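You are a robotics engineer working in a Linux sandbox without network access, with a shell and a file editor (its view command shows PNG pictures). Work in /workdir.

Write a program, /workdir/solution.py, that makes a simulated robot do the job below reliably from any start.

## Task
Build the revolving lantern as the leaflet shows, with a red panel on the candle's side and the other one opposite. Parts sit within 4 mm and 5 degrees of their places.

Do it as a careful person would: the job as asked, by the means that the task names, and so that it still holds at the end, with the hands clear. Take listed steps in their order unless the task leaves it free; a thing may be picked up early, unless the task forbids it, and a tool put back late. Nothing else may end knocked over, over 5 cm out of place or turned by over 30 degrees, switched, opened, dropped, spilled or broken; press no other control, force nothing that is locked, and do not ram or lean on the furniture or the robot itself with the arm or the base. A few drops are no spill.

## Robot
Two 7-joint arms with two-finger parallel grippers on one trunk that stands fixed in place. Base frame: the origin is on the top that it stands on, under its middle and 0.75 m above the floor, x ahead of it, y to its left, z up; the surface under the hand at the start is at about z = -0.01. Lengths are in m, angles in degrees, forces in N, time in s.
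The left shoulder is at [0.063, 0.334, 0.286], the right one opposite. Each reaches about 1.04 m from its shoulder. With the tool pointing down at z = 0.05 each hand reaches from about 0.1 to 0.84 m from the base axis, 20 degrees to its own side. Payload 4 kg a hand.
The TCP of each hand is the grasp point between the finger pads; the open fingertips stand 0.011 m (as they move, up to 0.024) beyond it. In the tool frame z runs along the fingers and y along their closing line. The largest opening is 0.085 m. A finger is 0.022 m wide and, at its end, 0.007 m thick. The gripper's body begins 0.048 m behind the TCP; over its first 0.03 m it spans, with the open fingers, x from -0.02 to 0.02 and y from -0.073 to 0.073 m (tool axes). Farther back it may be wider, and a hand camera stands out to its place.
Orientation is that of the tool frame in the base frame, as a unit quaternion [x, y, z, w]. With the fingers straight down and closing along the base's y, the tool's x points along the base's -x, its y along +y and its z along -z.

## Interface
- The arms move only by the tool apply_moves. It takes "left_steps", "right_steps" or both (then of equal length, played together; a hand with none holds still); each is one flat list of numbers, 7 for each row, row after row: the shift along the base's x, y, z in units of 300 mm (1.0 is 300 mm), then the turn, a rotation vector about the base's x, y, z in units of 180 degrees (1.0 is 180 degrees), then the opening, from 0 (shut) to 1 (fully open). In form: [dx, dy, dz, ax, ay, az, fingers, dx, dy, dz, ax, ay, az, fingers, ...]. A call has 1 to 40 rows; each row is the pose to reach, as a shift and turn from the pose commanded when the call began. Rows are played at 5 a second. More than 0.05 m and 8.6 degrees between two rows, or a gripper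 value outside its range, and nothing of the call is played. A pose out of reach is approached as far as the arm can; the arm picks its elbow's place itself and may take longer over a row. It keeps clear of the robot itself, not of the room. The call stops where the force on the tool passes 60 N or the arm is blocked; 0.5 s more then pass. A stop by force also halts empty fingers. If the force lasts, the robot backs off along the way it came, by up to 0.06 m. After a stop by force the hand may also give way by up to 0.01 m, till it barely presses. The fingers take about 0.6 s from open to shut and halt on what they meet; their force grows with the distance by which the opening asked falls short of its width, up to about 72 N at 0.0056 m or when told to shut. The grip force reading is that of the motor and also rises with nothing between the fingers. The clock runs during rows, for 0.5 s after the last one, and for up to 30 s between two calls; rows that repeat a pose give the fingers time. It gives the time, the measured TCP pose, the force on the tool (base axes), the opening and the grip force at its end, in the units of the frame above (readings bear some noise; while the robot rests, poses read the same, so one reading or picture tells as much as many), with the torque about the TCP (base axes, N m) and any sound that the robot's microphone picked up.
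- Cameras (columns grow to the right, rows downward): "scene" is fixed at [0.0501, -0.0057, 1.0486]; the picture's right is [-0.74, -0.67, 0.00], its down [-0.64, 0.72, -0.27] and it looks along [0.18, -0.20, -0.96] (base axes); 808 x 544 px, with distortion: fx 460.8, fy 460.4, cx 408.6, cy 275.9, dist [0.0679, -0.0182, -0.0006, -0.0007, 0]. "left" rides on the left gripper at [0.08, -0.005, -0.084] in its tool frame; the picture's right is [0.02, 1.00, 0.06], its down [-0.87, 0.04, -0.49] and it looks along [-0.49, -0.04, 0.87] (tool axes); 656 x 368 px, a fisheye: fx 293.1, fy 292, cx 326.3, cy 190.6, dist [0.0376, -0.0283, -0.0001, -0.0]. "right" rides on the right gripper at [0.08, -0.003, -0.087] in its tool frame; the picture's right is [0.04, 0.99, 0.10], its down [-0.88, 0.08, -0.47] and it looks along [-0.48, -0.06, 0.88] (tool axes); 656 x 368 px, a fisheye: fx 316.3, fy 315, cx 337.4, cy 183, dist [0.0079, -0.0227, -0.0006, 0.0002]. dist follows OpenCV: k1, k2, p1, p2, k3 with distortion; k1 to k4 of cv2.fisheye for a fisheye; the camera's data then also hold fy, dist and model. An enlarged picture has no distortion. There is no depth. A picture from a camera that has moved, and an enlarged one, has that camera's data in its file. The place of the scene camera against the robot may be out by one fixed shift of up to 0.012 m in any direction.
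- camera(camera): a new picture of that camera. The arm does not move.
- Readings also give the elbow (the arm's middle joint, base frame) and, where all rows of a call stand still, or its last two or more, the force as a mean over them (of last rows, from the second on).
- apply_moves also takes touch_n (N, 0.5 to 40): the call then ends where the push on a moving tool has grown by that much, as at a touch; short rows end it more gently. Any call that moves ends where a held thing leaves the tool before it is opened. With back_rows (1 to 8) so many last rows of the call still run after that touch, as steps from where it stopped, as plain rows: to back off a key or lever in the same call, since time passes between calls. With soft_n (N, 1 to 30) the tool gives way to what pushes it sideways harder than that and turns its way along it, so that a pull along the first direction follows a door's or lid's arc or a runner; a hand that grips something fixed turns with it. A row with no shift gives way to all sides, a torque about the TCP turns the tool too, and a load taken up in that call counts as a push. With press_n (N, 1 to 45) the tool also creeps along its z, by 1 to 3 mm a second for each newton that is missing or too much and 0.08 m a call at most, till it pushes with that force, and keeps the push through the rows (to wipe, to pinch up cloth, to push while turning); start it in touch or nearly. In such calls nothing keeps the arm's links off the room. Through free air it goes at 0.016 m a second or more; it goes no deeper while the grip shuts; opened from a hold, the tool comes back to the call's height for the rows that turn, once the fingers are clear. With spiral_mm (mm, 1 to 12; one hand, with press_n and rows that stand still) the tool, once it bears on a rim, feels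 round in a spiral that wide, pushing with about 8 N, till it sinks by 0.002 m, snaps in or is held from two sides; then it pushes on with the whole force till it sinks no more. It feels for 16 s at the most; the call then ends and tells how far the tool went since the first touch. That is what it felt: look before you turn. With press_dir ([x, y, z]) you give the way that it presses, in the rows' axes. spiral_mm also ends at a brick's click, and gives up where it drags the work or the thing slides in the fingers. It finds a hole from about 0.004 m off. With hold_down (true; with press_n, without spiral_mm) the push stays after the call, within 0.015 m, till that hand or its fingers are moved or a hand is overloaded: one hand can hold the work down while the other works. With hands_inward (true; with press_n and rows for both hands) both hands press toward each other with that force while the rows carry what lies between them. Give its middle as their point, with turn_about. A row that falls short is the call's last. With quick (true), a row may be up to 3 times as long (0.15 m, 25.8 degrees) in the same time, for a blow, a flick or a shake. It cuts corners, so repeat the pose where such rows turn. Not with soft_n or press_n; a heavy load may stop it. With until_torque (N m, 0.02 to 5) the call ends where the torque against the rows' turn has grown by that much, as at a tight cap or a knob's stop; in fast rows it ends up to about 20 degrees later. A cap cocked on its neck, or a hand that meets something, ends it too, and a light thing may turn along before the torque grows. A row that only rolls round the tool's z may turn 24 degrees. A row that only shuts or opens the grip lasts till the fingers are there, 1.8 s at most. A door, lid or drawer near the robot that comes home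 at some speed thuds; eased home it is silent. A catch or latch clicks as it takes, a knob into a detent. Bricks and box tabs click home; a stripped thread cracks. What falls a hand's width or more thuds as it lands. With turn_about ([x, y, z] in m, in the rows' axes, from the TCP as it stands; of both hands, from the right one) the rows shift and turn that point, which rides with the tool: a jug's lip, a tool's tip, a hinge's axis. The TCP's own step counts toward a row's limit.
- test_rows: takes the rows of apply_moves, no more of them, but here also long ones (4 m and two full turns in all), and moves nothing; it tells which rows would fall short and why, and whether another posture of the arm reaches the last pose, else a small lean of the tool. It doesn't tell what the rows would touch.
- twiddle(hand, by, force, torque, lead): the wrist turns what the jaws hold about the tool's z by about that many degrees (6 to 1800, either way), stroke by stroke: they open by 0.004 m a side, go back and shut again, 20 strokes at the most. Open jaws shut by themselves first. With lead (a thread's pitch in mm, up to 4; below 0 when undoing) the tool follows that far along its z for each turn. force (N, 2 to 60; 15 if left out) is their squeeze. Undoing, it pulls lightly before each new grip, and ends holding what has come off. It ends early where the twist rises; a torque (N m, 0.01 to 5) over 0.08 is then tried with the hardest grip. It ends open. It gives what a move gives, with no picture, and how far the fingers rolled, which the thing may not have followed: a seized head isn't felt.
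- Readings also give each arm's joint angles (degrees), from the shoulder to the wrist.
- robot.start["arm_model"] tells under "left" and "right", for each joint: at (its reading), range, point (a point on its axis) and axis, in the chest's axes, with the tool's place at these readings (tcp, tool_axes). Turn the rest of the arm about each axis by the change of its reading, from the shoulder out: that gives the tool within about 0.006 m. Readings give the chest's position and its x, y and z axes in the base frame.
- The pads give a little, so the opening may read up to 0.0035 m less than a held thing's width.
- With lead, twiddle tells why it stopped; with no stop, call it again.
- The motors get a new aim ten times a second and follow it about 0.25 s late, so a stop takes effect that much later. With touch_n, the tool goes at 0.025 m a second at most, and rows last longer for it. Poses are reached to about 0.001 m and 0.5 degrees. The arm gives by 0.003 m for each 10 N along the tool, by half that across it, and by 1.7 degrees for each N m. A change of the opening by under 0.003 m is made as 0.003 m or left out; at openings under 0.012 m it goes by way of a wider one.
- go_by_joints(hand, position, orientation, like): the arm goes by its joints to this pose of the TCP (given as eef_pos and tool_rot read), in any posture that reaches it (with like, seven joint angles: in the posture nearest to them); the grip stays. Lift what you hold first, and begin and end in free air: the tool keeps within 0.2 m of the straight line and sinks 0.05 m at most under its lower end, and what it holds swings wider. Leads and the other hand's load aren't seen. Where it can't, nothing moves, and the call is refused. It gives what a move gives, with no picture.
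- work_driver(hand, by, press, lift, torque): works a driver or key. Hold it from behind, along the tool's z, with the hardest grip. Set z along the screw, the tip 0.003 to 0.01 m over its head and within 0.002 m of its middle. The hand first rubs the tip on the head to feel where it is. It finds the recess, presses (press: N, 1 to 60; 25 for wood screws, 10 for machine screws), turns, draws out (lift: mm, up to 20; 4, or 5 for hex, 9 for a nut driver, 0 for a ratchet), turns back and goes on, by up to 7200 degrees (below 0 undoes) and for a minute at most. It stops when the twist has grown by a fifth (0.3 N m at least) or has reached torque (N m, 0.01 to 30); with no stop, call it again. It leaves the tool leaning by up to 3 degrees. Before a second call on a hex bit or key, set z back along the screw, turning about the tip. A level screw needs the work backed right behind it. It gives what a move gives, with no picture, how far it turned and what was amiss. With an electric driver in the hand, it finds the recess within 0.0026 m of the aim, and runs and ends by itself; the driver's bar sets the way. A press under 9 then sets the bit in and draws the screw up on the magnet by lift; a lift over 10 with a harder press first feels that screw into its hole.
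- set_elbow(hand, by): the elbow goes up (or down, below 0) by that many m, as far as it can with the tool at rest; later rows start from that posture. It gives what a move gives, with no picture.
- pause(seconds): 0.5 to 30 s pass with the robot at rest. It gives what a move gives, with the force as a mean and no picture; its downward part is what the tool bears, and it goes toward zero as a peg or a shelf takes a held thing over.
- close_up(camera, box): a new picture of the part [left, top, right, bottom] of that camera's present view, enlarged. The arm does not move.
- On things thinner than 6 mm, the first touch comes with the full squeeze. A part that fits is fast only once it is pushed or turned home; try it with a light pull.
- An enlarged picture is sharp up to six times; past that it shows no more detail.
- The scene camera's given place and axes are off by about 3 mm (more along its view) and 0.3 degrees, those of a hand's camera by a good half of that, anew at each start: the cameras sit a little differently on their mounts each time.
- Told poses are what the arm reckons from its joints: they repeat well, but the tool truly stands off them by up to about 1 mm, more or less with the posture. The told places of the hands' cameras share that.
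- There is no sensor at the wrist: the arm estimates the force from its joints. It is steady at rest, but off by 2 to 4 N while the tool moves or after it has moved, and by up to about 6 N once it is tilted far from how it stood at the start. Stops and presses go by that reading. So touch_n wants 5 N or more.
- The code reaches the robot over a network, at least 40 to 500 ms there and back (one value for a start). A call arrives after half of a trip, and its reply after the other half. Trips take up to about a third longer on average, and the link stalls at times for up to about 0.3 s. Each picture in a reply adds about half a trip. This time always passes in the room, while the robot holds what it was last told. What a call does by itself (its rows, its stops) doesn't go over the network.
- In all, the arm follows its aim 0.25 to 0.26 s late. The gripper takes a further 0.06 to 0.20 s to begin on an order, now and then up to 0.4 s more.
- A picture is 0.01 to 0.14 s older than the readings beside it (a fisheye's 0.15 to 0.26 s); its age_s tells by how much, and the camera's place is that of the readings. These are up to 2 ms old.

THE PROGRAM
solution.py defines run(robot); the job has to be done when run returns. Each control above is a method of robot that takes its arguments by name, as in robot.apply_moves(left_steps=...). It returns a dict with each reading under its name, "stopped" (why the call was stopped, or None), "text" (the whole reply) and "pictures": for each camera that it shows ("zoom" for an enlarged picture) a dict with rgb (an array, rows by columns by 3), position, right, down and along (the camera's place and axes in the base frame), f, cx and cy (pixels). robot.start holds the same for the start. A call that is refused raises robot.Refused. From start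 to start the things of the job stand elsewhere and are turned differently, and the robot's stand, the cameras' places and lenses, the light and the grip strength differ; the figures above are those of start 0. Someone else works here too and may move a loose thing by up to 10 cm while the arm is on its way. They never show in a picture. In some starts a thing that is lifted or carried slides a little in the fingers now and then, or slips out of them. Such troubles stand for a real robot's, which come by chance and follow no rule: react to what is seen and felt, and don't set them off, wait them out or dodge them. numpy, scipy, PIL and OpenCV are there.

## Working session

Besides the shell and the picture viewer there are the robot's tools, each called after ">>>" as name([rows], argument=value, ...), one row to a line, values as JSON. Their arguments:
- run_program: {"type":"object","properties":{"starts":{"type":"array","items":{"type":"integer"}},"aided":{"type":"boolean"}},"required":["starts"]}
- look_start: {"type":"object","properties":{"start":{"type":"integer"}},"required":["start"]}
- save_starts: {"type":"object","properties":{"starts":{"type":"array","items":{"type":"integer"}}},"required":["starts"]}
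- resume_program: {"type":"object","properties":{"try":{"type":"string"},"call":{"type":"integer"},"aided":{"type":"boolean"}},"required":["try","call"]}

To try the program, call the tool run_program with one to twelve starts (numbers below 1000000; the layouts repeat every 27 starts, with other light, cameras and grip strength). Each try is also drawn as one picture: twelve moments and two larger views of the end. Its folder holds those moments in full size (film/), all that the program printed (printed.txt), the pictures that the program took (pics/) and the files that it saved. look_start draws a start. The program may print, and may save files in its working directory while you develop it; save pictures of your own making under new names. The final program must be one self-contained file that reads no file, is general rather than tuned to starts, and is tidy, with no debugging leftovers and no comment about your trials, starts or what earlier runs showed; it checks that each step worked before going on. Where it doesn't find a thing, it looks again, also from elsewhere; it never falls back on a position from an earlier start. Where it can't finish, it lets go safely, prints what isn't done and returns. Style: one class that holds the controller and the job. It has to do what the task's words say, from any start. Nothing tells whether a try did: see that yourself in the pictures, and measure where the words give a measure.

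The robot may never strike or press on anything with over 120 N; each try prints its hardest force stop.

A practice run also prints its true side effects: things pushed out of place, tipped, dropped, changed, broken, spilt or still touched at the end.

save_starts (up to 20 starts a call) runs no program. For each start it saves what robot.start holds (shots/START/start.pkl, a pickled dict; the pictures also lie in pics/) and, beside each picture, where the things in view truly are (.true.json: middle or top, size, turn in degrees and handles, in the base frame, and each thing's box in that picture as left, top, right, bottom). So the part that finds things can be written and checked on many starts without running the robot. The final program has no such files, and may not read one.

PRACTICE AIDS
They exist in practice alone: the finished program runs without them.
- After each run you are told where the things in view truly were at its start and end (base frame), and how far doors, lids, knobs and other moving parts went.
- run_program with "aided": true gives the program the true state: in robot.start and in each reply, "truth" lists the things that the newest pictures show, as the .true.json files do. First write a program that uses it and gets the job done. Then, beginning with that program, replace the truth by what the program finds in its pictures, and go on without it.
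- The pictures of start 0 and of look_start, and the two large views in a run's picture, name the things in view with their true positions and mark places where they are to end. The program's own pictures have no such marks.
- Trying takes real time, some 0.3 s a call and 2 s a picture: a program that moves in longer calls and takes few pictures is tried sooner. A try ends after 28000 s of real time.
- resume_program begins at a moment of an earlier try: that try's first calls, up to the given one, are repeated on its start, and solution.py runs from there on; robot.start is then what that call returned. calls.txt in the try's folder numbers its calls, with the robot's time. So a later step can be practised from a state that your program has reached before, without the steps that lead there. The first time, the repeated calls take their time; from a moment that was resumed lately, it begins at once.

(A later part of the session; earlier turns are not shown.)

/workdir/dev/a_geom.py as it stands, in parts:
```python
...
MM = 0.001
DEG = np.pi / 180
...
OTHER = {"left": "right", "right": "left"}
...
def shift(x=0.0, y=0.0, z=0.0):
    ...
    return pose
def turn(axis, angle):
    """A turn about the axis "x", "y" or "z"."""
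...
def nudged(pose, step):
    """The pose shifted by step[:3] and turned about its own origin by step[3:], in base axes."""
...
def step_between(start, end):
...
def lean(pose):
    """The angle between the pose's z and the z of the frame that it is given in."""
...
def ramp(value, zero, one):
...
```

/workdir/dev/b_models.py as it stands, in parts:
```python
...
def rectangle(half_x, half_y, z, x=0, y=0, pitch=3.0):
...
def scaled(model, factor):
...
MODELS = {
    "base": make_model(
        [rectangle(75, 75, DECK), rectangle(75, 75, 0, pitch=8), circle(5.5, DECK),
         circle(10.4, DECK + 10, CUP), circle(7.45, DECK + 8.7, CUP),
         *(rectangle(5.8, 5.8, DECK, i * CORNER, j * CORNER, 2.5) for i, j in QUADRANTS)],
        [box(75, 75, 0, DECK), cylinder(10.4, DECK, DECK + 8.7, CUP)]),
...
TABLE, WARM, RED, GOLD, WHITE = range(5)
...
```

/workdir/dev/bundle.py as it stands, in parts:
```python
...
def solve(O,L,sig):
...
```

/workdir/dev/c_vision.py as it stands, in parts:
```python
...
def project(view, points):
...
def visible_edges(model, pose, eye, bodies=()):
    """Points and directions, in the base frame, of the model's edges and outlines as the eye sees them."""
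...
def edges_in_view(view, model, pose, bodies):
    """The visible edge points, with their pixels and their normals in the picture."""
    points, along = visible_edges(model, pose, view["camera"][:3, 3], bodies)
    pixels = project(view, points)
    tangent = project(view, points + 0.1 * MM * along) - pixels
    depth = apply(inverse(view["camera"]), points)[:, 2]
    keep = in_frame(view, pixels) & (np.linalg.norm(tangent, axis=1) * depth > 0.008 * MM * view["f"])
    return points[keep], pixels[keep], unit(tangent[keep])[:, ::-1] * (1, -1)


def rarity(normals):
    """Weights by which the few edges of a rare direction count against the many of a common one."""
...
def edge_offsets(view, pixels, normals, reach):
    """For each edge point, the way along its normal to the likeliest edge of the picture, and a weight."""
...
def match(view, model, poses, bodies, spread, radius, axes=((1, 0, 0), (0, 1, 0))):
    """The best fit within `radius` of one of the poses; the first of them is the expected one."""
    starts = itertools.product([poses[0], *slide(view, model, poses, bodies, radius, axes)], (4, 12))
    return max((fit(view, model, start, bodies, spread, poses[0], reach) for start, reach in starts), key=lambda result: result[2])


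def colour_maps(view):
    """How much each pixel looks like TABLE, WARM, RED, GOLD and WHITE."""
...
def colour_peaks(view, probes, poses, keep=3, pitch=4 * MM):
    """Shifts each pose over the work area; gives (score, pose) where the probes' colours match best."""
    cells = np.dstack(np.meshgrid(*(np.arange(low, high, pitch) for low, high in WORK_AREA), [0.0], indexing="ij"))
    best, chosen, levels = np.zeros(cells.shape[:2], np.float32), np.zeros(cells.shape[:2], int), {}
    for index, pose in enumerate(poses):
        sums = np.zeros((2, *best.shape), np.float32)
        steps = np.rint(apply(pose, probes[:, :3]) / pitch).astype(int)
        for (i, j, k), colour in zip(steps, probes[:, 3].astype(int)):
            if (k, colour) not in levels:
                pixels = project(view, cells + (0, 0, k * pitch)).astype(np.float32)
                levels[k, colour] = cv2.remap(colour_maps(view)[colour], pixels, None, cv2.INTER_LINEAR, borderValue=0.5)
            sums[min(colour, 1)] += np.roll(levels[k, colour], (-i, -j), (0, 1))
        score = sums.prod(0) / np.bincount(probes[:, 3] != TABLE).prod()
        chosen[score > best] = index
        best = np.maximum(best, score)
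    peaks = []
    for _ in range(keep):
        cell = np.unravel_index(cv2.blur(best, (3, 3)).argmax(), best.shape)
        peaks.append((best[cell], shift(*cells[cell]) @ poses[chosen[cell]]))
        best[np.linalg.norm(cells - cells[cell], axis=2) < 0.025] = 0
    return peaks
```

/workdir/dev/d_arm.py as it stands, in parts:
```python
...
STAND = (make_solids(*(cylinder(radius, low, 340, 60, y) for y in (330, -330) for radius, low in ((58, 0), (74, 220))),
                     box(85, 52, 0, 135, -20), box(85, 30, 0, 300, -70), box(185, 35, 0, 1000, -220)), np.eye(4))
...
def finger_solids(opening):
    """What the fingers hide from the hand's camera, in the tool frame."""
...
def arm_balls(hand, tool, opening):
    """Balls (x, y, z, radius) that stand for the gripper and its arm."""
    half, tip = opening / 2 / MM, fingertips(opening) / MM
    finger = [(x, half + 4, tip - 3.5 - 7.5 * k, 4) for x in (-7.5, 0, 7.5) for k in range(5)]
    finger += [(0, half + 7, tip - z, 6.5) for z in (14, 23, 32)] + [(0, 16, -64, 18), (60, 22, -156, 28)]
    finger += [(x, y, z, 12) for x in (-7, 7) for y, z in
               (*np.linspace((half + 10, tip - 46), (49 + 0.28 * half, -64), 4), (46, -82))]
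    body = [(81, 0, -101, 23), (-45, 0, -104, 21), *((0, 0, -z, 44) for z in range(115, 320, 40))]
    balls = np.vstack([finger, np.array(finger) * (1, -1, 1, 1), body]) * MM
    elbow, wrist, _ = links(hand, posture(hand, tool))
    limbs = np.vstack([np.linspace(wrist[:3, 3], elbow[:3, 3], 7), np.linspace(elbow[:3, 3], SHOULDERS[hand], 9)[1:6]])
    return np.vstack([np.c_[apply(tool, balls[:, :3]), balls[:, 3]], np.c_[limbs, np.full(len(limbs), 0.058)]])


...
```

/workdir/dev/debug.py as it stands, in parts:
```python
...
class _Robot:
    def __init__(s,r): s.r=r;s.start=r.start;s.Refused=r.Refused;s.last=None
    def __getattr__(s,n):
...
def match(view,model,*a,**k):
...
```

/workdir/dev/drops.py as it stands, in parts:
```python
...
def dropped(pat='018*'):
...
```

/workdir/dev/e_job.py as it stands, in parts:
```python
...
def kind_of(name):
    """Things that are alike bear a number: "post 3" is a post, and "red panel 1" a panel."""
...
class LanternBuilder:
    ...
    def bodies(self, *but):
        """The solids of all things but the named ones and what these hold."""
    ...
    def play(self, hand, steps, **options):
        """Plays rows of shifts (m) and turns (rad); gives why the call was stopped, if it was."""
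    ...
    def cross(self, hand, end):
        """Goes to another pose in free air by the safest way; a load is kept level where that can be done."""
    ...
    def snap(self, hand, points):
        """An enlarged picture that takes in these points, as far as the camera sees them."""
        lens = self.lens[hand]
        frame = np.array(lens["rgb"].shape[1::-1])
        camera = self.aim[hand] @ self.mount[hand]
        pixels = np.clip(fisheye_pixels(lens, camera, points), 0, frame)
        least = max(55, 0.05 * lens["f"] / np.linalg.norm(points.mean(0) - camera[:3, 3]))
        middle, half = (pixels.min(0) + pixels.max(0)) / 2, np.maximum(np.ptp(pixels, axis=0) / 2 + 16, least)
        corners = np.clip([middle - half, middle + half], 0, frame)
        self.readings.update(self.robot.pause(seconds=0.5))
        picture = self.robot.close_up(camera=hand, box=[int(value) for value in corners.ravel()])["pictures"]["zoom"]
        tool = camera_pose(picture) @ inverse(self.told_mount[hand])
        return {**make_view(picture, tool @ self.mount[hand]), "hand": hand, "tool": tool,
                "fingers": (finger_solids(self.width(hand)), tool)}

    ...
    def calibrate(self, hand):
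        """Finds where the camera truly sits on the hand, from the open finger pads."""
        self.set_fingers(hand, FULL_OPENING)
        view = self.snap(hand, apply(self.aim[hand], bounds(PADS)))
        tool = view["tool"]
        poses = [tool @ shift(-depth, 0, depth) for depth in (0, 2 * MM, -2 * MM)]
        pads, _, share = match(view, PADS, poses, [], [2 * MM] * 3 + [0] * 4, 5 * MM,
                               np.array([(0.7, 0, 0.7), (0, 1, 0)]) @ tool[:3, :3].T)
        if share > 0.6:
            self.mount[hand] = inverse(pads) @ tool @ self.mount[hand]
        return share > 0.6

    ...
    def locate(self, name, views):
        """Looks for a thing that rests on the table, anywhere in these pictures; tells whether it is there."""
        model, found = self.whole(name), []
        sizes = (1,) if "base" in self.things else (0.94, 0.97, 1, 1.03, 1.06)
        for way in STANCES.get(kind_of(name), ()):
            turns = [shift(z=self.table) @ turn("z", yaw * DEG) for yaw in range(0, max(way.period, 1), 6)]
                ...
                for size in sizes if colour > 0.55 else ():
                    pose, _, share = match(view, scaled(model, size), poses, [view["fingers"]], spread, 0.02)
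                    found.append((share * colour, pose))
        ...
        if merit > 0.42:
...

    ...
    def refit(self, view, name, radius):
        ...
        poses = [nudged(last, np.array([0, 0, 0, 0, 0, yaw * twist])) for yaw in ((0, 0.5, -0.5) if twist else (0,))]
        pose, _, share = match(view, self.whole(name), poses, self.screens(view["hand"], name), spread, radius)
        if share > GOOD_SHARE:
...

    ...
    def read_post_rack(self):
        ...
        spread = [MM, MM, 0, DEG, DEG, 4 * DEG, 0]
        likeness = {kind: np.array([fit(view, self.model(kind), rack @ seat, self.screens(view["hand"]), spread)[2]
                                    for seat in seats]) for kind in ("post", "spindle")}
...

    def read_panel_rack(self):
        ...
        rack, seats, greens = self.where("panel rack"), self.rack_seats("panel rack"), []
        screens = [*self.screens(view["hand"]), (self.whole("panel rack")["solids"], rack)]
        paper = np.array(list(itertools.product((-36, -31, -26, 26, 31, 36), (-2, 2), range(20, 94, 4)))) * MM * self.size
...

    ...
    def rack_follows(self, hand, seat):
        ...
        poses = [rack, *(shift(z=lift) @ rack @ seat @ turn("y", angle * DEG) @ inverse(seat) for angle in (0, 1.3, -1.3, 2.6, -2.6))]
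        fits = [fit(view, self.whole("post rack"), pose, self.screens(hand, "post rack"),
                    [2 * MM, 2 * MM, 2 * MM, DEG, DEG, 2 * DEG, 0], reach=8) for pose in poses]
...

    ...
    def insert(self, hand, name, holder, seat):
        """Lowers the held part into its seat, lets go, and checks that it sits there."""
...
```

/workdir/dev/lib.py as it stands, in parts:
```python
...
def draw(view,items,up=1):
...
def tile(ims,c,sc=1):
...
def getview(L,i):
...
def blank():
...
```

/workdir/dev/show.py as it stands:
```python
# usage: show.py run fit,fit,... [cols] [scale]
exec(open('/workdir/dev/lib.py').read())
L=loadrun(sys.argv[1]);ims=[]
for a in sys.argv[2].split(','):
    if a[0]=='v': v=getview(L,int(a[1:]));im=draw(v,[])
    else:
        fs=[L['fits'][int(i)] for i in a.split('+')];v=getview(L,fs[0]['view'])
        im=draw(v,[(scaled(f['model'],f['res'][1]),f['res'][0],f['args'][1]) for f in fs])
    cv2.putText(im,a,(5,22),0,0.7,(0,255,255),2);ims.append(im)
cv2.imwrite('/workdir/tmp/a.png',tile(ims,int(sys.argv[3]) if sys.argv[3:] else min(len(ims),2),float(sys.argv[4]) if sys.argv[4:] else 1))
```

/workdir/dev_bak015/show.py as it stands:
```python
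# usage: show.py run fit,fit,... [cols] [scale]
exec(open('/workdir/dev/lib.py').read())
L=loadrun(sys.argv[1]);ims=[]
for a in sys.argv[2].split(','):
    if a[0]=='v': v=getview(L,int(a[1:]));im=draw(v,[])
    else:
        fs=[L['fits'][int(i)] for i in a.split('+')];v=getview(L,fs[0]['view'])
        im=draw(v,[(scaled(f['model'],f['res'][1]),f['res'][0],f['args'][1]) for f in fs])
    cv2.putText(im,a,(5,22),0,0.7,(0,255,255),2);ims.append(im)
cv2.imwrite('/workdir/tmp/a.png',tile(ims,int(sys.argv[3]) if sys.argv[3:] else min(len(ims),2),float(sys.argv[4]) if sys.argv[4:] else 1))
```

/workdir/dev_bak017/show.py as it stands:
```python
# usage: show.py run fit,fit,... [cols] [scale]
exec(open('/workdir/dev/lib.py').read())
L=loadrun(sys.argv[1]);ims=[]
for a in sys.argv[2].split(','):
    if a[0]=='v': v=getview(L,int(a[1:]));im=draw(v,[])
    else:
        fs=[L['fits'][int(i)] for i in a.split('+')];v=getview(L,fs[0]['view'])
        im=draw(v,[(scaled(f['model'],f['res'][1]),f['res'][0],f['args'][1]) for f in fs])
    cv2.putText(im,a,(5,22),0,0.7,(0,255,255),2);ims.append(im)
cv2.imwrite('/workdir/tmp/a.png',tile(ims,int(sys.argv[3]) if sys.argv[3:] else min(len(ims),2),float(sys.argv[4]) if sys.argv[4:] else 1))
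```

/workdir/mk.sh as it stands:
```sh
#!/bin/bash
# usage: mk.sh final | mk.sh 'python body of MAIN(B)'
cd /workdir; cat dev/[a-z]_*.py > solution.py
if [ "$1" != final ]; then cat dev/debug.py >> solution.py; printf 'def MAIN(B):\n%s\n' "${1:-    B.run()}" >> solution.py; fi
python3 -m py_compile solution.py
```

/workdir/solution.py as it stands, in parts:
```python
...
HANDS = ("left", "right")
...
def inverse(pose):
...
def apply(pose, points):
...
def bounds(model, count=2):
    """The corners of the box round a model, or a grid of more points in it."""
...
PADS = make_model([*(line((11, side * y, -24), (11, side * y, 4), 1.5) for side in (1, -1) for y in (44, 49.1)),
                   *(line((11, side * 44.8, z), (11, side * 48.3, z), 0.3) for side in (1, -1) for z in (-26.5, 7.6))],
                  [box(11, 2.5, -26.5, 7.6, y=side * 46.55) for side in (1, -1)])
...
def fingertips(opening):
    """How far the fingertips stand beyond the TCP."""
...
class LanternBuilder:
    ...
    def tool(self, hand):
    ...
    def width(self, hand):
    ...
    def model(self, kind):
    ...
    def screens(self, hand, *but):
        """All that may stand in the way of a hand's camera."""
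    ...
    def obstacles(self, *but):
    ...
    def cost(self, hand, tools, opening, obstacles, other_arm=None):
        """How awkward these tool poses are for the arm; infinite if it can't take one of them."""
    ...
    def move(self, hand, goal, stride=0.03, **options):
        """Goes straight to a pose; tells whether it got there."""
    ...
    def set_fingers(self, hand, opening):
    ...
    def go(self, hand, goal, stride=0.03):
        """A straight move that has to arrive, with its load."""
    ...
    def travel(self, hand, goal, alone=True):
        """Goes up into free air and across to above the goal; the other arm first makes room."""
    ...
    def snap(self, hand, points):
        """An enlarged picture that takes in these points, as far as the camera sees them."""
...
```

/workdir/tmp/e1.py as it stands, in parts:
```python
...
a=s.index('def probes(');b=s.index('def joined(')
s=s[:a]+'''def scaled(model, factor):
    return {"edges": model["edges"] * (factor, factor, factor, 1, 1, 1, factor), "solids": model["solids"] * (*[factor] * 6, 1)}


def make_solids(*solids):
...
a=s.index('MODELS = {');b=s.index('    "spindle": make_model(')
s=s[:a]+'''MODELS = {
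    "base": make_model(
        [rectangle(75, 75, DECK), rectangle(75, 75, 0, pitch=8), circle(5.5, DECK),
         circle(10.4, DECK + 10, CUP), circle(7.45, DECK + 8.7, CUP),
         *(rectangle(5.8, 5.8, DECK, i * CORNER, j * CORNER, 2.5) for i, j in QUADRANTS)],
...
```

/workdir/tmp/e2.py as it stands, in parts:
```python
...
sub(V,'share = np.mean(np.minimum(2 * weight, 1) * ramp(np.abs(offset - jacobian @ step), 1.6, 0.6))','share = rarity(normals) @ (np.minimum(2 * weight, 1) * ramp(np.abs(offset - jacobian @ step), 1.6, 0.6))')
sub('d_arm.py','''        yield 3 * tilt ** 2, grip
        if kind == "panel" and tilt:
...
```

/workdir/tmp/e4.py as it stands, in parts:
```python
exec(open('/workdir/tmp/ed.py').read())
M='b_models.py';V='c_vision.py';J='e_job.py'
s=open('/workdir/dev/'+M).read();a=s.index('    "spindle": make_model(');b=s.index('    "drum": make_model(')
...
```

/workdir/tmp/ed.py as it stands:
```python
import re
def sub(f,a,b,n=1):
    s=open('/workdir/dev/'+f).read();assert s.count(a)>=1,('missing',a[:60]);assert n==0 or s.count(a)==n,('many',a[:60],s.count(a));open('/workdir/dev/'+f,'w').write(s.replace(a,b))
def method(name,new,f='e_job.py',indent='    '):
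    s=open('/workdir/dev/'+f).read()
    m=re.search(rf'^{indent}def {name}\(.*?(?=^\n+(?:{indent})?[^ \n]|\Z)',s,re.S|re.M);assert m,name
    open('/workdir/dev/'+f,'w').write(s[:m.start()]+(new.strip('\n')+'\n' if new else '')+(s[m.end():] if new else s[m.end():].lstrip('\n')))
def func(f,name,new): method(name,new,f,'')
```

View /workdir/tmp/a.png

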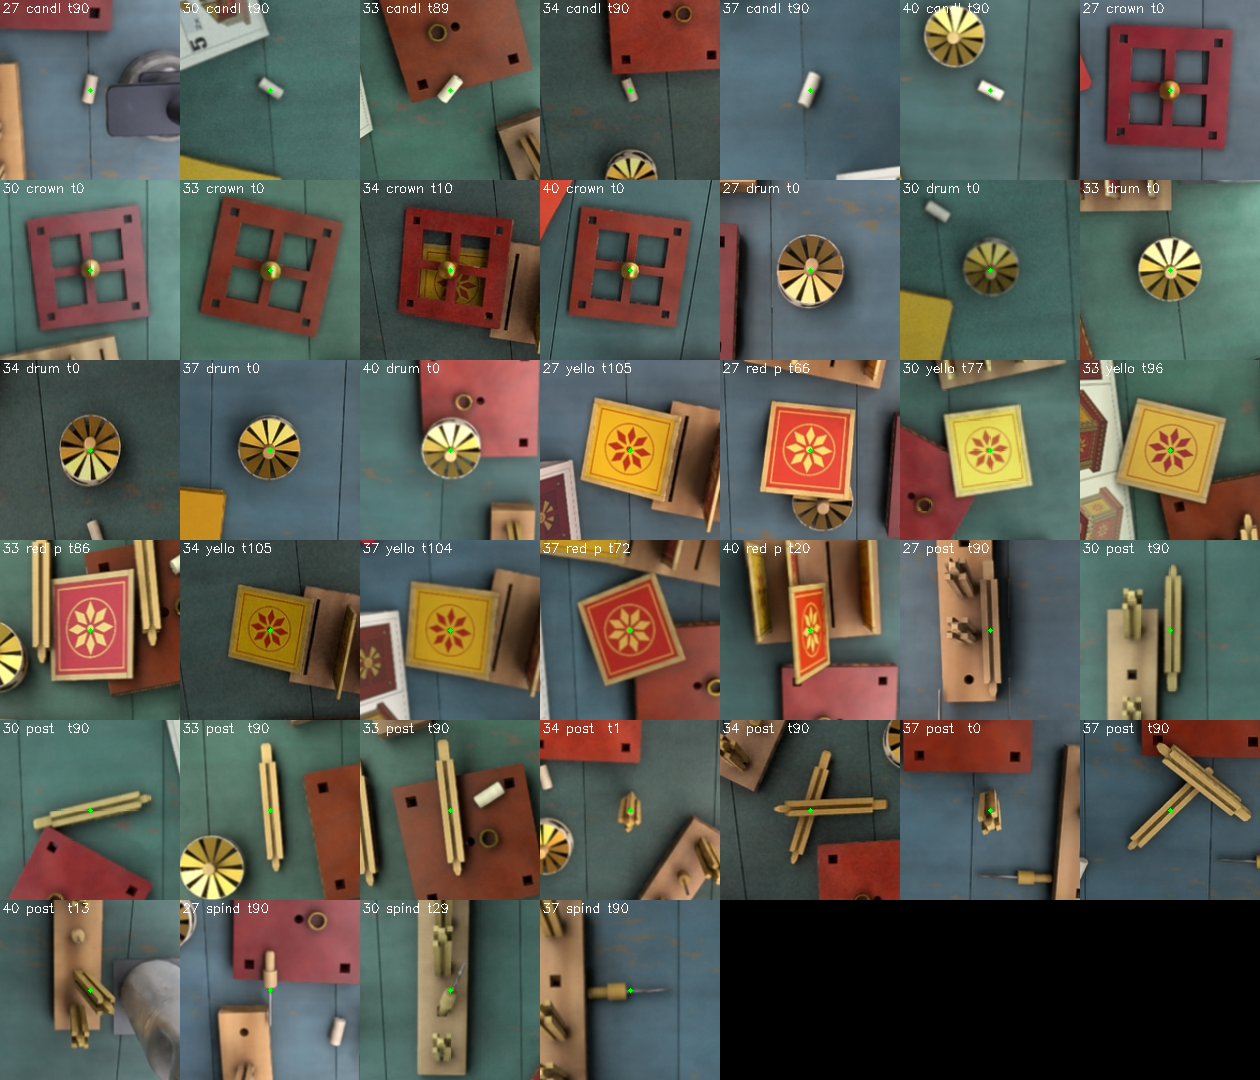

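```bash
cd /workdir && python3 - <<'E'
exec(open('/workdir/dev/drops.py').read().split("if __name__")[0])
for L,d,t in dropped('018_start3[47]'):
    if d['name']=='yellow panel 2':
        v=getview(L,d['views'][0]);m=scaled(MODELS['panel'],v['size']);best=[]
        for yaw in (0,180):
          for s in (1,-1):
            P=shift(*t['centre'])@turn('z',(t['yaw']+yaw)*DEG)@turn('x',s*t['tilt']*DEG)@shift(z=-.054*v['size'])
            r=match(v,m,[P],[v['fingers']],[.002]*3+[.03]*3+[0],.003);best.append((r[2],r[0]))
        sh,P=max(best,key=lambda b:b[0]);n=[i for i,c in enumerate(L['calls']) if c=='close_up'][d['views'][-1]]+1
        print(L['run'],t,sh,P,n)
        st=dict(things=pickle.loads(d['things']),size=v['size'],table=v['table'],mount=L['mount'],told_mount=L['told'],lens={h:dict(p,rgb=np.zeros((368,656,0))) for h,p in L['lens'].items()},sorted_racks={'post rack','panel rack'},P=P)
        pickle.dump(st,open(f"/workdir/tmp/st{L['run'][-2:]}.pkl",'wb'))
E
sed -n 150,175p runs/018_start37/calls.txt | cut -c1-100; cat dev/x0.py | head -20
```

```text
018_start34 {'name': 'yellow panel', 'centre': [0.343, -0.469, 0.012], 'size': [0.095, 0.003, 0.101], 'yaw': 79.0, 'tilt': 105, 'foot_top_z': [-0.003, 0.027]} 0.892472794887309 [[ 0.196  0.208  0.958  0.293]
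 [ 0.981 -0.031 -0.193 -0.46 ]
 [-0.011  0.978 -0.21   0.026]
 [ 0.     0.     0.     1.   ]] 164
018_start37 {'name': 'yellow panel', 'centre': [0.386, -0.44, 0.016], 'size': [0.107, 0.004, 0.113], 'yaw': 78.0, 'tilt': 104, 'foot_top_z': [-0.001, 0.033]} 0.7700828619907902 [[-0.204 -0.239  0.949  0.332]
 [-0.979  0.068 -0.193 -0.428]
 [-0.018 -0.969 -0.248  0.031]
 [ 0.     0.     0.     1.   ]] 174
150 290.3 s pause
151 290.4 s close_up
152 292.6 s apply_moves
153 298.2 s go_by_joints
154 301.2 s go_by_joints
155 302.3 s pause
156 302.4 s close_up
157 303.5 s apply_moves
158 304.6 s apply_moves
159 305.7 s pause
160 306.0 s close_up
161 307.0 s apply_moves
162 308.0 s apply_moves
163 310.4 s apply_moves
164 312.0 s apply_moves
165 313.6 s apply_moves
166 315.4 s apply_moves
167 316.7 s apply_moves
168 318.5 s apply_moves
169 328.4 s go_by_joints
170 329.5 s pause
171 329.6 s close_up
172 332.5 s go_by_joints
173 333.6 s pause
174 333.7 s close_up
175 335.9 s apply_moves
import numpy as np, cv2, json, pickle, time
from scipy.spatial.transform import Rotation as Rot
def down(yaw=0,tilt=0,roll=0):
    return Rot.from_euler('z',yaw,degrees=True).as_matrix()@np.diag([-1.,1,-1])@Rot.from_euler('y',tilt,degrees=True).as_matrix()@Rot.from_euler('x',roll,degrees=True).as_matrix()
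def proj(p,X):
    X=np.atleast_2d(X)-p['position'];c=X@np.array([p['right'],p['down'],p['along']]).T
    if p.get('model')=='fisheye':
        r=np.hypot(c[:,0],c[:,1]);th=np.arctan2(r,c[:,2]);k=p['dist']
        d=th*(1+k[0]*th**2+k[1]*th**4+k[2]*th**6+k[3]*th**8)/np.maximum(r,1e-9)
        x,y=c[:,0]*d,c[:,1]*d
    else:
        x,y=c[:,0]/c[:,2],c[:,1]/c[:,2]
        if 'dist' in p:
            k=p['dist'];r2=x*x+y*y;g=1+k[0]*r2+k[1]*r2**2+k[4]*r2**3
            x,y=x*g+2*k[2]*x*y+k[3]*(r2+2*x*x),y*g+k[2]*(r2+2*y*y)+2*k[3]*x*y
    return np.c_[p['f']*x+p['cx'],p.get('fy',p['f'])*y+p['cy']]
class X:
    def __init__(s,robot):
        s.r=robot;s.st=dict(robot.start);s.op={h:min(1.,s.st[h+'_gripper_width']/0.085) for h in('left','right')};s.log={}
        s.cam={}
```

```bash
cd /workdir && cat > tmp/mkstate.py <<'E'
import sys,base64,zlib
print("    import base64,zlib;B.__dict__.update(pickle.loads(zlib.decompress(base64.b64decode(%r))))"%base64.b64encode(zlib.compress(open(sys.argv[1],'rb').read())))
E
python3 tmp/mkstate.py tmp/st37.pkl > tmp/m.py; cat >> tmp/m.py <<'E'
    h='right';P=B.P
    if P[2,1]<0: P=P@turn('z',np.pi)
    op=[]
    for s in (1,-1):
      for r in (0,180):
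        G=shift(s*.048*B.size,0,.054*B.size)@turn('x',90*DEG)@turn('z',(90+r)*DEG)@shift(z=-fingertips(.016))
        op.append((B.cost(h,[P@G],.016,B.obstacles()),G))
    c,G=min(op,key=lambda o:o[0]);print([o[0] for o in op])
    B.set_fingers(h,.016);B.travel(h,P@G);B.go(h,P@G@shift(z=-.03))
    m=B.model('panel');v=B.snap(h,apply(P,bounds(m)));P,_,sh=match(v,m,[P],B.screens(h),[.003]*3+[.03]*3+[0],.003);print(sh)
    B.go(h,P@G@shift(z=-.008));B.move(h,P@G@shift(z=.004),.0005,touch_n=5);print('touch',(inverse(P@G)@B.tool(h))[:3,3]*1000,B.readings[h+'_force'],B.readings['stopped'])
    B.snap(h,apply(P@G,bounds(PADS)*.3))
    B.set_fingers(h,0.);print(B.width(h),B.readings[h+'_force']);B.snap(h,apply(P,bounds(m)))
    B.move(h,shift(z=.15)@B.aim[h],.01);print(B.width(h));B.snap(h,apply(B.aim[h]@inverse(G),bounds(m)))
E
./mk.sh "$(cat tmp/m.py)"; python3 - <<'E'
s=open('/workdir/solution.py').read()
s=s.replace("s.start=r.start;","s.start=r.start if 'left' in r.start.get('pictures',{}) and 'right' in r.start['pictures'] else {**r.pause(seconds=0.5),'pictures':{h:r.camera(camera=h)['pictures'][h] for h in HANDS}};")
open('/workdir/solution.py','w').write(s)
s=open('/workdir/dev/debug.py').read()
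s=s.replace("s.start=r.start;","s.start=r.start if 'left' in r.start.get('pictures',{}) and 'right' in r.start['pictures'] else {**r.pause(seconds=0.5),'pictures':{h:r.camera(camera=h)['pictures'][h] for h in HANDS}};")
open('/workdir/dev/debug.py','w').write(s)
E
```

```text
(no output)
```

>>> resume_program(try="018_start37", call=174, aided=true)

```text
start 37: the program ran to its end; ended at 361 s after 18 calls; force stops 0; side effects: none; picture: runs/019_start37/film.png
truly, at the start (base frame, m): lantern base middle [0.261, -0.212, 0.02], turned -92.0 degrees; lantern post middle [0.111, -0.134, 0.083], turned -95.0 degrees; lantern post middle [0.13, 0.076, 0.083], turned 177.0 degrees; lantern post middle [0.121, -0.029, 0.083], turned 177.0 degrees; lantern post middle [0.116, -0.081, 0.083], turned 85.0 degrees; spindle middle [0.125, 0.023, 0.054], turned 128.0 degrees; short candle middle [0.429, 0.0, 0.016], turned 2.0 degrees; fish drum middle [0.347, 0.165, 0.028], turned -33.0 degrees; red panel middle [0.28, -0.425, 0.061], turned 73.0 degrees; yellow panel middle [0.323, -0.438, 0.061], turned 73.0 degrees; yellow panel middle [0.2, -0.401, 0.061], turned 73.0 degrees; red panel middle [0.242, -0.414, 0.061], turned 73.0 degrees; lantern crown middle [0.239, -0.669, 0.021], turned -151.0 degrees; mosquito coil box middle [0.705, 0.065, 0.057], turned -88.0 degrees; leaflet middle [0.548, -0.276, 0.124], turned -92.0 degrees; panel rack middle [0.261, -0.42, 0.012], turned -107.0 degrees
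truly, at the end (base frame, m): lantern base middle [0.261, -0.212, 0.02], turned -92.0 degrees; lantern post middle [0.111, -0.133, 0.083], turned -95.0 degrees; lantern post middle [0.13, 0.076, 0.083], turned 177.0 degrees; lantern post middle [0.314, -0.063, 0.009], turned -37.0 degrees; lantern post middle [0.265, -0.101, 0.026], turned 99.0 degrees; spindle middle [0.207, 0.01, 0.008], turned 87.0 degrees; short candle middle [0.442, 0.021, 0.007], turned -28.0 degrees; fish drum middle [0.367, 0.174, 0.028], turned 7.0 degrees; red panel middle [0.28, -0.425, 0.061], turned 73.0 degrees; yellow panel middle [0.386, -0.44, 0.016], turned 78.0 degrees; yellow panel middle [0.199, -0.401, 0.061], turned 73.0 degrees; red panel middle [0.241, -0.413, 0.061], turned 73.0 degrees; lantern crown middle [0.239, -0.669, 0.021], turned -151.0 degrees; panel rack middle [0.261, -0.419, 0.012], turned -107.0 degrees; stack of craft paper middle [0.495, -0.683, 0.006], turned -136.0 degrees; leaflet middle [0.548, -0.276, 0.124], turned -92.0 degrees
[np.float64(2.110829364425624), inf, np.float64(1.825708889630681), np.float64(2.353916612156029)]
0.707314701395072
touch [ 0.2  0.2 -1.3] [-1.1, 1.6, 1.8] stopped in row 18 (right hand): the force on the tool changed by as much as was asked; the commanded pose now lies on the row's line, as far along as the tool got
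0.0 [-1.0, 1.6, 1.0]
0.0
real 237 cpu 1
```

```bash
cd /workdir && python3 dev/show.py 019_start37 0,v1,v2 3 0.75
```

```text
(no output)
```

View /workdir/tmp/a.png

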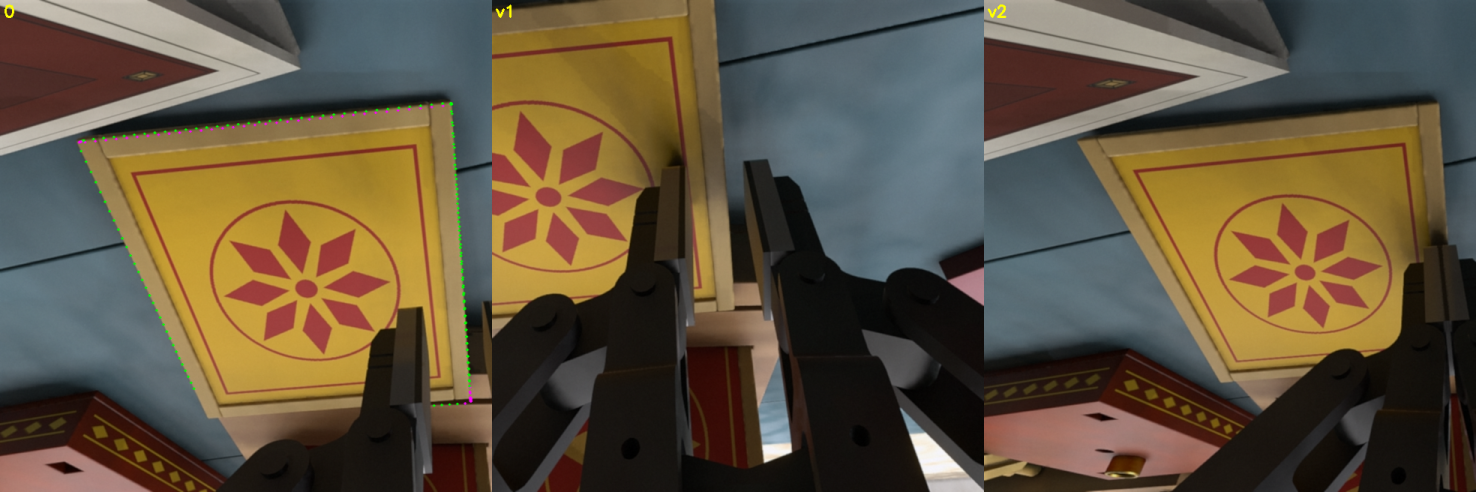

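```bash
cd /workdir && head -11 tmp/m.py > tmp/m2.py; cat >> tmp/m2.py <<'E'
    B.set_fingers(h,0.);s=np.sign(G[0,3])
    for dx in (-.016,0,-.016,0):
        T=P@shift(s*dx)@G;B.go(h,T@shift(z=-.006));B.play(h,np.zeros((8,6)),press_n=8);print(dx,(inverse(T)@B.tool(h))[:3,3]*1000,B.readings[h+'_force']);B.aim[h]=B.tool(h);B.move(h,T@shift(z=-.006))
    B.set_fingers(h,.016);T=P@G;B.go(h,T@shift(z=-.006));B.play(h,np.zeros((8,6)),press_n=8);B.opening[h]=0.;B.play(h,np.zeros((6,6)),press_n=8);print((inverse(T)@B.tool(h))[:3,3]*1000,B.width(h),B.readings[h+'_force'])
E
./mk.sh "$(cat tmp/m2.py)"
```

```text
(no output)
```

>>> resume_program(try="018_start37", call=174)

```text
start 37: the program ran to its end; ended at 370 s after 24 calls; force stops 0; side effects: feast panel is still touched; picture: runs/020_start37/film.png
truly, at the start (base frame, m): lantern base middle [0.261, -0.212, 0.02], turned -92.0 degrees; lantern post middle [0.111, -0.134, 0.083], turned -95.0 degrees; lantern post middle [0.13, 0.076, 0.083], turned 177.0 degrees; lantern post middle [0.121, -0.029, 0.083], turned 177.0 degrees; lantern post middle [0.116, -0.081, 0.083], turned 85.0 degrees; spindle middle [0.125, 0.023, 0.054], turned 128.0 degrees; short candle middle [0.429, 0.0, 0.016], turned 2.0 degrees; fish drum middle [0.347, 0.165, 0.028], turned -33.0 degrees; red panel middle [0.28, -0.425, 0.061], turned 73.0 degrees; yellow panel middle [0.323, -0.438, 0.061], turned 73.0 degrees; yellow panel middle [0.2, -0.401, 0.061], turned 73.0 degrees; red panel middle [0.242, -0.414, 0.061], turned 73.0 degrees; lantern crown middle [0.239, -0.669, 0.021], turned -151.0 degrees; mosquito coil box middle [0.705, 0.065, 0.057], turned -88.0 degrees; leaflet middle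 [0.548, -0.276, 0.124], turned -92.0 degrees; panel rack middle [0.261, -0.42, 0.012], turned -107.0 degrees
truly, at the end (base frame, m): lantern base middle [0.261, -0.212, 0.02], turned -92.0 degrees; lantern post middle [0.111, -0.133, 0.083], turned -95.0 degrees; lantern post middle [0.13, 0.076, 0.083], turned 177.0 degrees; lantern post middle [0.314, -0.063, 0.009], turned -37.0 degrees; lantern post middle [0.265, -0.101, 0.026], turned 99.0 degrees; spindle middle [0.207, 0.01, 0.008], turned 87.0 degrees; short candle middle [0.442, 0.021, 0.007], turned -28.0 degrees; fish drum middle [0.367, 0.174, 0.028], turned 7.0 degrees; red panel middle [0.279, -0.426, 0.061], turned 73.0 degrees; yellow panel middle [0.384, -0.443, 0.016], turned 77.0 degrees; yellow panel middle [0.199, -0.401, 0.061], turned 73.0 degrees; red panel middle [0.24, -0.414, 0.061], turned 73.0 degrees; lantern crown middle [0.239, -0.669, 0.021], turned -151.0 degrees; panel rack middle [0.26, -0.42, 0.012], turned -107.0 degrees; stack of craft paper middle [0.495, -0.683, 0.006], turned -136.0 degrees; leaflet middle [0.548, -0.276, 0.124], turned -92.0 degrees
[np.float64(2.110829364425624), inf, np.float64(1.825708889630681), np.float64(2.353916612156029)]
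0.7016457633203352
-0.016 [-0.1 -0.4 -1.1] [-0.7, 0.2, 8.8]
0 [ 0.3  0.9 -0.7] [0.4, -0.5, 9.3]
-0.016 [ 0.1 -0.9 -1. ] [0.7, 0.5, 9.5]
0 [-0.2  0.1 -0.6] [-0.4, 0.4, 7.9]
[-0.4 -1.3 -0.5] 0.0 [0.9, 1.8, 7.8]
real 31 cpu 1
```

```bash
cd /workdir && python3 - <<'E'
exec(open('tmp/ed.py').read())
sub('c_vision.py','''visible_edges(model, pose, view["camera"][:3, 3], bodies)''','''visible_edges(model, pose, view["camera"][:3, 3], [*view["fingers"], *bodies])''')
func('c_vision.py','fit','''
def edge_equations(view, model, pose, bodies, reach):
    """A row for each edge point in view: how shift, turn and size move it, its offset, its weight and its rarity."""
    points, pixels, normals = edges_in_view(view, model, pose, bodies)
    if len(points) < 10:
        return np.zeros((0, 10))
    local = apply(inverse(view["camera"]), points)
    push = np.c_[normals, -(normals * local[:, :2]).sum(1) / local[:, 2]] @ view["camera"][:3, :3].T * view["f"] / local[:, 2:]
    arm = points - pose[:3, 3]
    return np.column_stack([push, np.cross(arm, push), (arm * push).sum(1), *edge_offsets(view, pixels, normals, reach),
                            rarity(normals) * len(points)])


def fit(views, model, pose, bodies, spread, expected=None, reach=5.0):
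    """Fits the model's edges to those of the pictures, starting from `pose`.

    `spread` is how far shift (3), turn (3) and size (1) may be off the `expected` pose, as standard
    deviations or as a covariance. Gives the pose, the size against the model's, and the share of
    edge points that lie on an edge of their picture.
    """
    expected = pose if expected is None else expected
    spread = np.asarray(spread, float)
    stiffness = np.linalg.inv((np.diag(spread ** 2) if spread.ndim == 1 else spread) + 1e-12 * np.eye(7))
    size, share = 1.0, 0.0
    for span in (*np.geomspace(max(reach, 2.5), 2.5, 4), 2.0, 2.0):
        rows = np.vstack([edge_equations(view, scaled(model, size), pose, bodies, span) for view in views])
        if not len(rows):
            return pose, size, 0.0
        jacobian, (offset, weight, worth) = rows[:, :7], rows[:, 7:].T
        drift = np.r_[step_between(expected, pose), np.log(size)]
        step = np.zeros(7)
        for width in np.geomspace(span / 2, max(span / 6, 0.5), 5):
            trust = 0.5 * weight / (1 + ((offset - jacobian @ step) / width) ** 2) ** 2
            step = np.linalg.solve(jacobian.T @ (trust[:, None] * jacobian) + stiffness,
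                                   jacobian.T @ (trust * offset) - stiffness @ drift)
        pose, size = nudged(pose, step[:6]), size * np.exp(step[6])
        share = np.average(np.minimum(2 * weight, 1) * ramp(np.abs(offset - jacobian @ step), 1.6, 0.6), weights=worth)
    return pose, size, share
''')
sub('c_vision.py','max((fit(view, model,','max((fit([view], model,')
sub('e_job.py','''"fingers": (finger_solids(self.width(hand)), tool)}''','''"fingers": [(finger_solids(self.width(hand)), tool),
                            (finger_solids(self.width(OTHER[hand])), self.aim[OTHER[hand]])]}''')
sub('e_job.py','''[view["fingers"]]''','[]',0)
sub('e_job.py','''match(view, PADS,''','''match({**view, "fingers": []}, PADS,''')
sub('e_job.py','''self.screens(view["hand"], name)''','self.bodies(name)',0)
sub('e_job.py','''fit(view, self.model(kind), rack @ seat, self.screens(view["hand"]), spread)''','fit([view], self.model(kind), rack @ seat, self.bodies(), spread)')
sub('e_job.py','''[*self.screens(view["hand"]), ''','''[*view["fingers"], *self.bodies(), ''')
sub('e_job.py','''fit(view, self.whole("post rack"), pose, self.screens(hand, "post rack"),''','''fit([view], self.whole("post rack"), pose, self.bodies("post rack"),''')
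sub('e_job.py','''"hand": hand, ''','')
method('screens','')
sub('d_arm.py','[(x, y, z, 12) for x in (-7, 7)','[(x, y, z, 12) for x in (-10, 10)')
sub('c_vision.py','''    return peaks
''','''    return peaks


def strange_pixels(view, table, blocks, bodies):
    """How little each pixel looks like the bare top that it should show, and the height of that top.

    The tops are the table's and those of the blocks; where another body is expected, the height is 1.
    """
    def outline(points):
        mask = np.zeros(level.shape, np.uint8)
        if (apply(inverse(view["camera"]), points)[:, 2] > 0).any():
            cv2.fillConvexPoly(mask, cv2.convexHull(np.clip(project(view, points), -9999, 9999).astype(np.int32)), 1)
        return mask > 0

    colours, tint = colour_maps(view), np.log(view["image"] + 8)
    strange = np.maximum(1 - colours[TABLE], colours[WHITE])
    level = np.full(strange.shape, table, np.float32)
    for index, (solids, pose) in enumerate([*blocks, *bodies, *view["fingers"]]):
        for solid in solids:
            corners = apply(pose, bounds({"solids": solid[None]}))
            level[outline(corners + 2 * MM * np.sign(corners - corners.mean(0)))] = 1
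            top = outline(corners[1::2] - 1.5 * MM * np.sign(corners[1::2] - corners[1::2].mean(0)) * (1, 1, 0))
            if index < len(blocks) and not solid[6] and top.any():
                change = tint[top] - np.median(tint[top], axis=0)
                strange[top] = np.maximum(ramp(np.ptp(change, axis=1), 0.07, 0.15), ramp(np.abs(change.mean(1)), 0.15, 0.35))
                level[top] = corners[1, 2]
    return np.dstack([strange, level])


def stray_poses(views, model, spot, blocks, bodies, random, keep=40, pitch=3 * MM):
    """Poses, near a spot on the table, in which the model best fills the space where the pictures show something strange."""
    origin = spot - (0.18, 0.18, pitch)
    cells = origin + pitch * np.stack(np.mgrid[:121, :121, :66], -1)
    evidence = np.zeros(cells.shape[:3], np.float32)
    for view in views:
        pixels = project(view, cells).astype(np.float32).reshape(len(cells), -1, 2)
        strange, level = cv2.remap(strange_pixels(view, spot[2], blocks, bodies), pixels, None, cv2.INTER_NEAREST,
                                   borderValue=(0, 1)).reshape(*evidence.shape, 2).transpose(3, 0, 1, 2)
        evidence += (3 * strange - 2) * (cells[..., 2] > level) / len(views)
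    evidence = np.pad(np.maximum(evidence, -0.3)[1:-1, 1:-1, 1:-1], 1, constant_values=-0.5)

    grid = bounds(model, 14)
    middle, half = grid.mean(0), np.ptp(grid, axis=0) / 2
    inside = grid[(np.abs(grid[:, None] - model["solids"][:, :3]) < 0.9 * model["solids"][:, 3:6]).all(2).any(1)]
    rim = np.insert(rectangle(1, 1, 0, pitch=0.4)[:, :2], half.argmin(), 0, axis=1) * (half + 7 * MM)
    probes = np.vstack([random.choice(inside, 50) - middle, rim])

    def merit(places, turns):
        index = np.rint((probes @ turns.inv().as_matrix() + (places - origin)[:, None]) / pitch).astype(int)
        values = evidence.flat[np.ravel_multi_index(index.T, evidence.shape, mode="clip")]
        return values[:50].mean(0) - 0.8 * np.maximum(values[50:], 0).mean(0)

    count, likely = 60000, np.maximum(evidence.ravel(), 1e-4).astype(float) ** 3
    places = random.choice(cells.reshape(-1, 3), count, p=likely / likely.sum())
    turns = (Rotation.from_rotvec(random.normal(size=(count, 3)) * random.choice((0.03, 0.2, 0.7), (count, 1)))
             * Rotation.from_euler("xz", np.c_[random.choice((0, 90, 90), count), random.uniform(0, 360, count)] * DEG))
    for step in np.geomspace(6 * MM, 1.5 * MM, 30):
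        best = np.argsort(-merit(places, turns))
        niches = np.rint(np.c_[places / 0.012, turns.as_matrix()[:, :, 2] / 0.35])[best]
        best = best[np.sort(np.unique(niches, axis=0, return_index=True)[1])[:300]]
        jitter = random.normal(size=(6 * len(best), 6)) * step
        jitter[:len(best)] = 0
        places = places[np.tile(best, 6)] + jitter[:, :3]
        turns = Rotation.from_rotvec(jitter[:, 3:] / half.max()) * turns[np.tile(best, 6)]
    return [nudged(np.eye(4), np.r_[place, spin]) @ shift(*-middle) for place, spin in zip(places[:keep], turns.as_rotvec())]


def find_stray(views, model, spot, blocks, bodies):
    """Finds a thing that lies in any pose near a spot: (the share of its edges that fit, its pose)."""
    random, middle = np.random.default_rng(0), shift(*bounds(model).mean(0))
    poses, best = stray_poses(views, model, spot, blocks, bodies, random), (0.0, np.eye(4))
    for step in (3 * MM, 2 * MM, 0):
        for start in poses:
            pose, _, share = fit(views, model, start, [*blocks, *bodies], [0.01] * 3 + [0.2] * 3 + [0], reach=random.uniform(5, 14))
            seen, whole = (sum(len(edges_in_view(view, model, pose, screens)[0]) for view in views)
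                           for screens in ([*blocks, *bodies], []))
            best = max(best, (share * min(1, 1.6 * seen / max(whole, 1)), pose), key=lambda pair: pair[0])
        poses = [nudged(best[1] @ middle @ turn(axis, angle * DEG), random.normal(size=6) * step * (1, 1, 1, 12, 12, 12))
                 @ inverse(middle) for axis, angle in (("z", 0), ("x", 180), ("z", 30), ("z", -30), ("y", 180), ("y", 90)) * 4]
    return best
''')
E
cat > dev/findtest.py <<'E'
exec(open('/workdir/dev/drops.py').read().split("if __name__")[0])
ims=[]
for L,d,t in dropped(sys.argv[1]):
    if t is None or (sys.argv[3:] and not any(a in d['name'] for a in sys.argv[3:])): continue
    vs=[getview(L,i) for i in d['views']]
    for v in vs: v['fingers']=[v['fingers']] if isinstance(v['fingers'],tuple) else v['fingers']
    B=blank();B.things=pickle.loads(d['things']);B.size=vs[0]['size'];B.table=vs[0]['table'];m=B.model(kind_of(d['name']))
    al=dict(zip(B.things,B.bodies()));blocks=[al.pop(n) for n in('base','post rack','panel rack')];t0=time.time()
    sh,P=find_stray(vs,m,np.r_[d['last'][:2,3],B.table],blocks,[*al.values(),STAND])
    e=(apply(P,bounds(m).mean(0))-t['centre'])*1000
    print(L['run'][-2:],d['name'],'%.2f'%sh,np.rint(e),round(lean(P)/DEG),t['tilt'],round(time.time()-t0),flush=True)
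    v=vs[0];c=project(v,np.array(t['centre']));h=int(v['f']*0.11/0.55)
    im=cv2.getRectSubPix(draw(v,[(m,P,[])]),(2*h,2*h),tuple(c));im=cv2.resize(im,(180,180),interpolation=cv2.INTER_AREA);ims.append(im)
    s=strange_pixels(v,B.table,blocks,[*al.values(),STAND]);s=np.dstack([(s[...,1]>.5)*120,s[...,0]*255*(s[...,1]<.5),s[...,0]*255]).astype(np.uint8)
    ims.append(cv2.resize(cv2.getRectSubPix(s,(2*h,2*h),tuple(c)),(180,180),interpolation=cv2.INTER_AREA))
cv2.imwrite(f'/workdir/tmp/{sys.argv[2]}.png',tile(ims,8))
E
export OMP_NUM_THREADS=1 OPENBLAS_NUM_THREADS=1; (python3 dev/findtest.py '018_start3[034]' a > tmp/d0.txt 2>&1 & (python3 dev/findtest.py '018_start[23]7' b; python3 dev/findtest.py '018_start40' c) > tmp/d1.txt 2>&1; wait); cat tmp/d0.txt tmp/d1.txt
```

```text
30 candle 0.67 [-0. -3.  1.] 107 90 4
30 spindle 0.37 [-178. -183.  131.] 30 29 4
30 drum 0.67 [ -2.  -1. -18.] 177 0 4
30 post 2 0.49 [ 2.  1. -3.] 89 90 5
30 post 3 0.62 [ 2. -2. -3.] 90 90 4
30 yellow panel 2 0.90 [ 2. -0.  3.] 77 77 4
30 crown 0.94 [ 0. -1. -3.] 1 0 6
33 candle 0.73 [1. 0. 1.] 98 89 4
33 drum 0.85 [ -0.   2. -19.] 174 0 4
33 post 2 0.77 [ 1.  1. -2.] 89 90 5
33 post 3 0.67 [-110.  -20.  -32.] 90 90 4
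33 yellow panel 2 0.71 [ 0.  1. -7.] 83 96 4
33 red panel 1 0.86 [171. -87.  -9.] 95 86 4
33 crown 0.98 [-1. -0. -0.] 0 0 6
34 candle 0.68 [-1.  2. -2.] 125 90 4
34 drum 0.79 [  1.   3. -18.] 171 0 4
34 post 2 0.67 [ 0. -1.  1.] 1 1 5
34 post 3 0.65 [26.  2. 12.] 76 90 5
34 yellow panel 2 0.83 [ -0.  -0. -20.] 83 105 4
34 crown 0.86 [-0. -1. -1.] 10 10 5
27 candle 0.59 [-0. -2. -8.] 144 90 4
27 spindle 0.55 [  1. -34.  28.] 19 90 5
27 drum 0.42 [  8.   8. -17.] 123 0 4
27 post 2 0.36 [174. 230.  96.] 15 90 4
27 yellow panel 2 0.85 [ 2. -1. -2.] 104 105 5
27 red panel 1 0.63 [ -0.   6. -15.] 70 66 5
27 crown 0.81 [ 2. -1.  1.] 0 0 6
37 candle 0.69 [-2. -2.  0.] 125 90 4
37 spindle 0.57 [ 1. -1. -0.] 88 90 4
37 drum 0.82 [  1.  -2. -26.] 179 0 4
37 post 2 0.69 [ 0. -1. -0.] 0 0 4
37 post 3 0.56 [ 2.  1. -1.] 90 90 5
37 yellow panel 2 0.79 [ 0.  1. -0.] 76 104 4
37 red panel 1 0.89 [ 0. -1.  3.] 109 72 4
40 candle 0.71 [ 1. -0. -2.] 87 90 4
40 drum 0.79 [ -2.  -2. -15.] 172 0 4
40 post 2 0.52 [-1. -2.  5.] 167 13 4
40 red panel 1 0.77 [ 58. -53. -36.] 5 20 4
40 crown 0.92 [-0. -1.  1.] 0 0 6
```

```bash
cd /workdir && python3 -c "
import cv2,numpy as np
cv2.imwrite('/workdir/tmp/a.png',np.vstack([cv2.imread(f'/workdir/tmp/{c}.png') for c in 'bc']))"
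```

```text
(no output)
```

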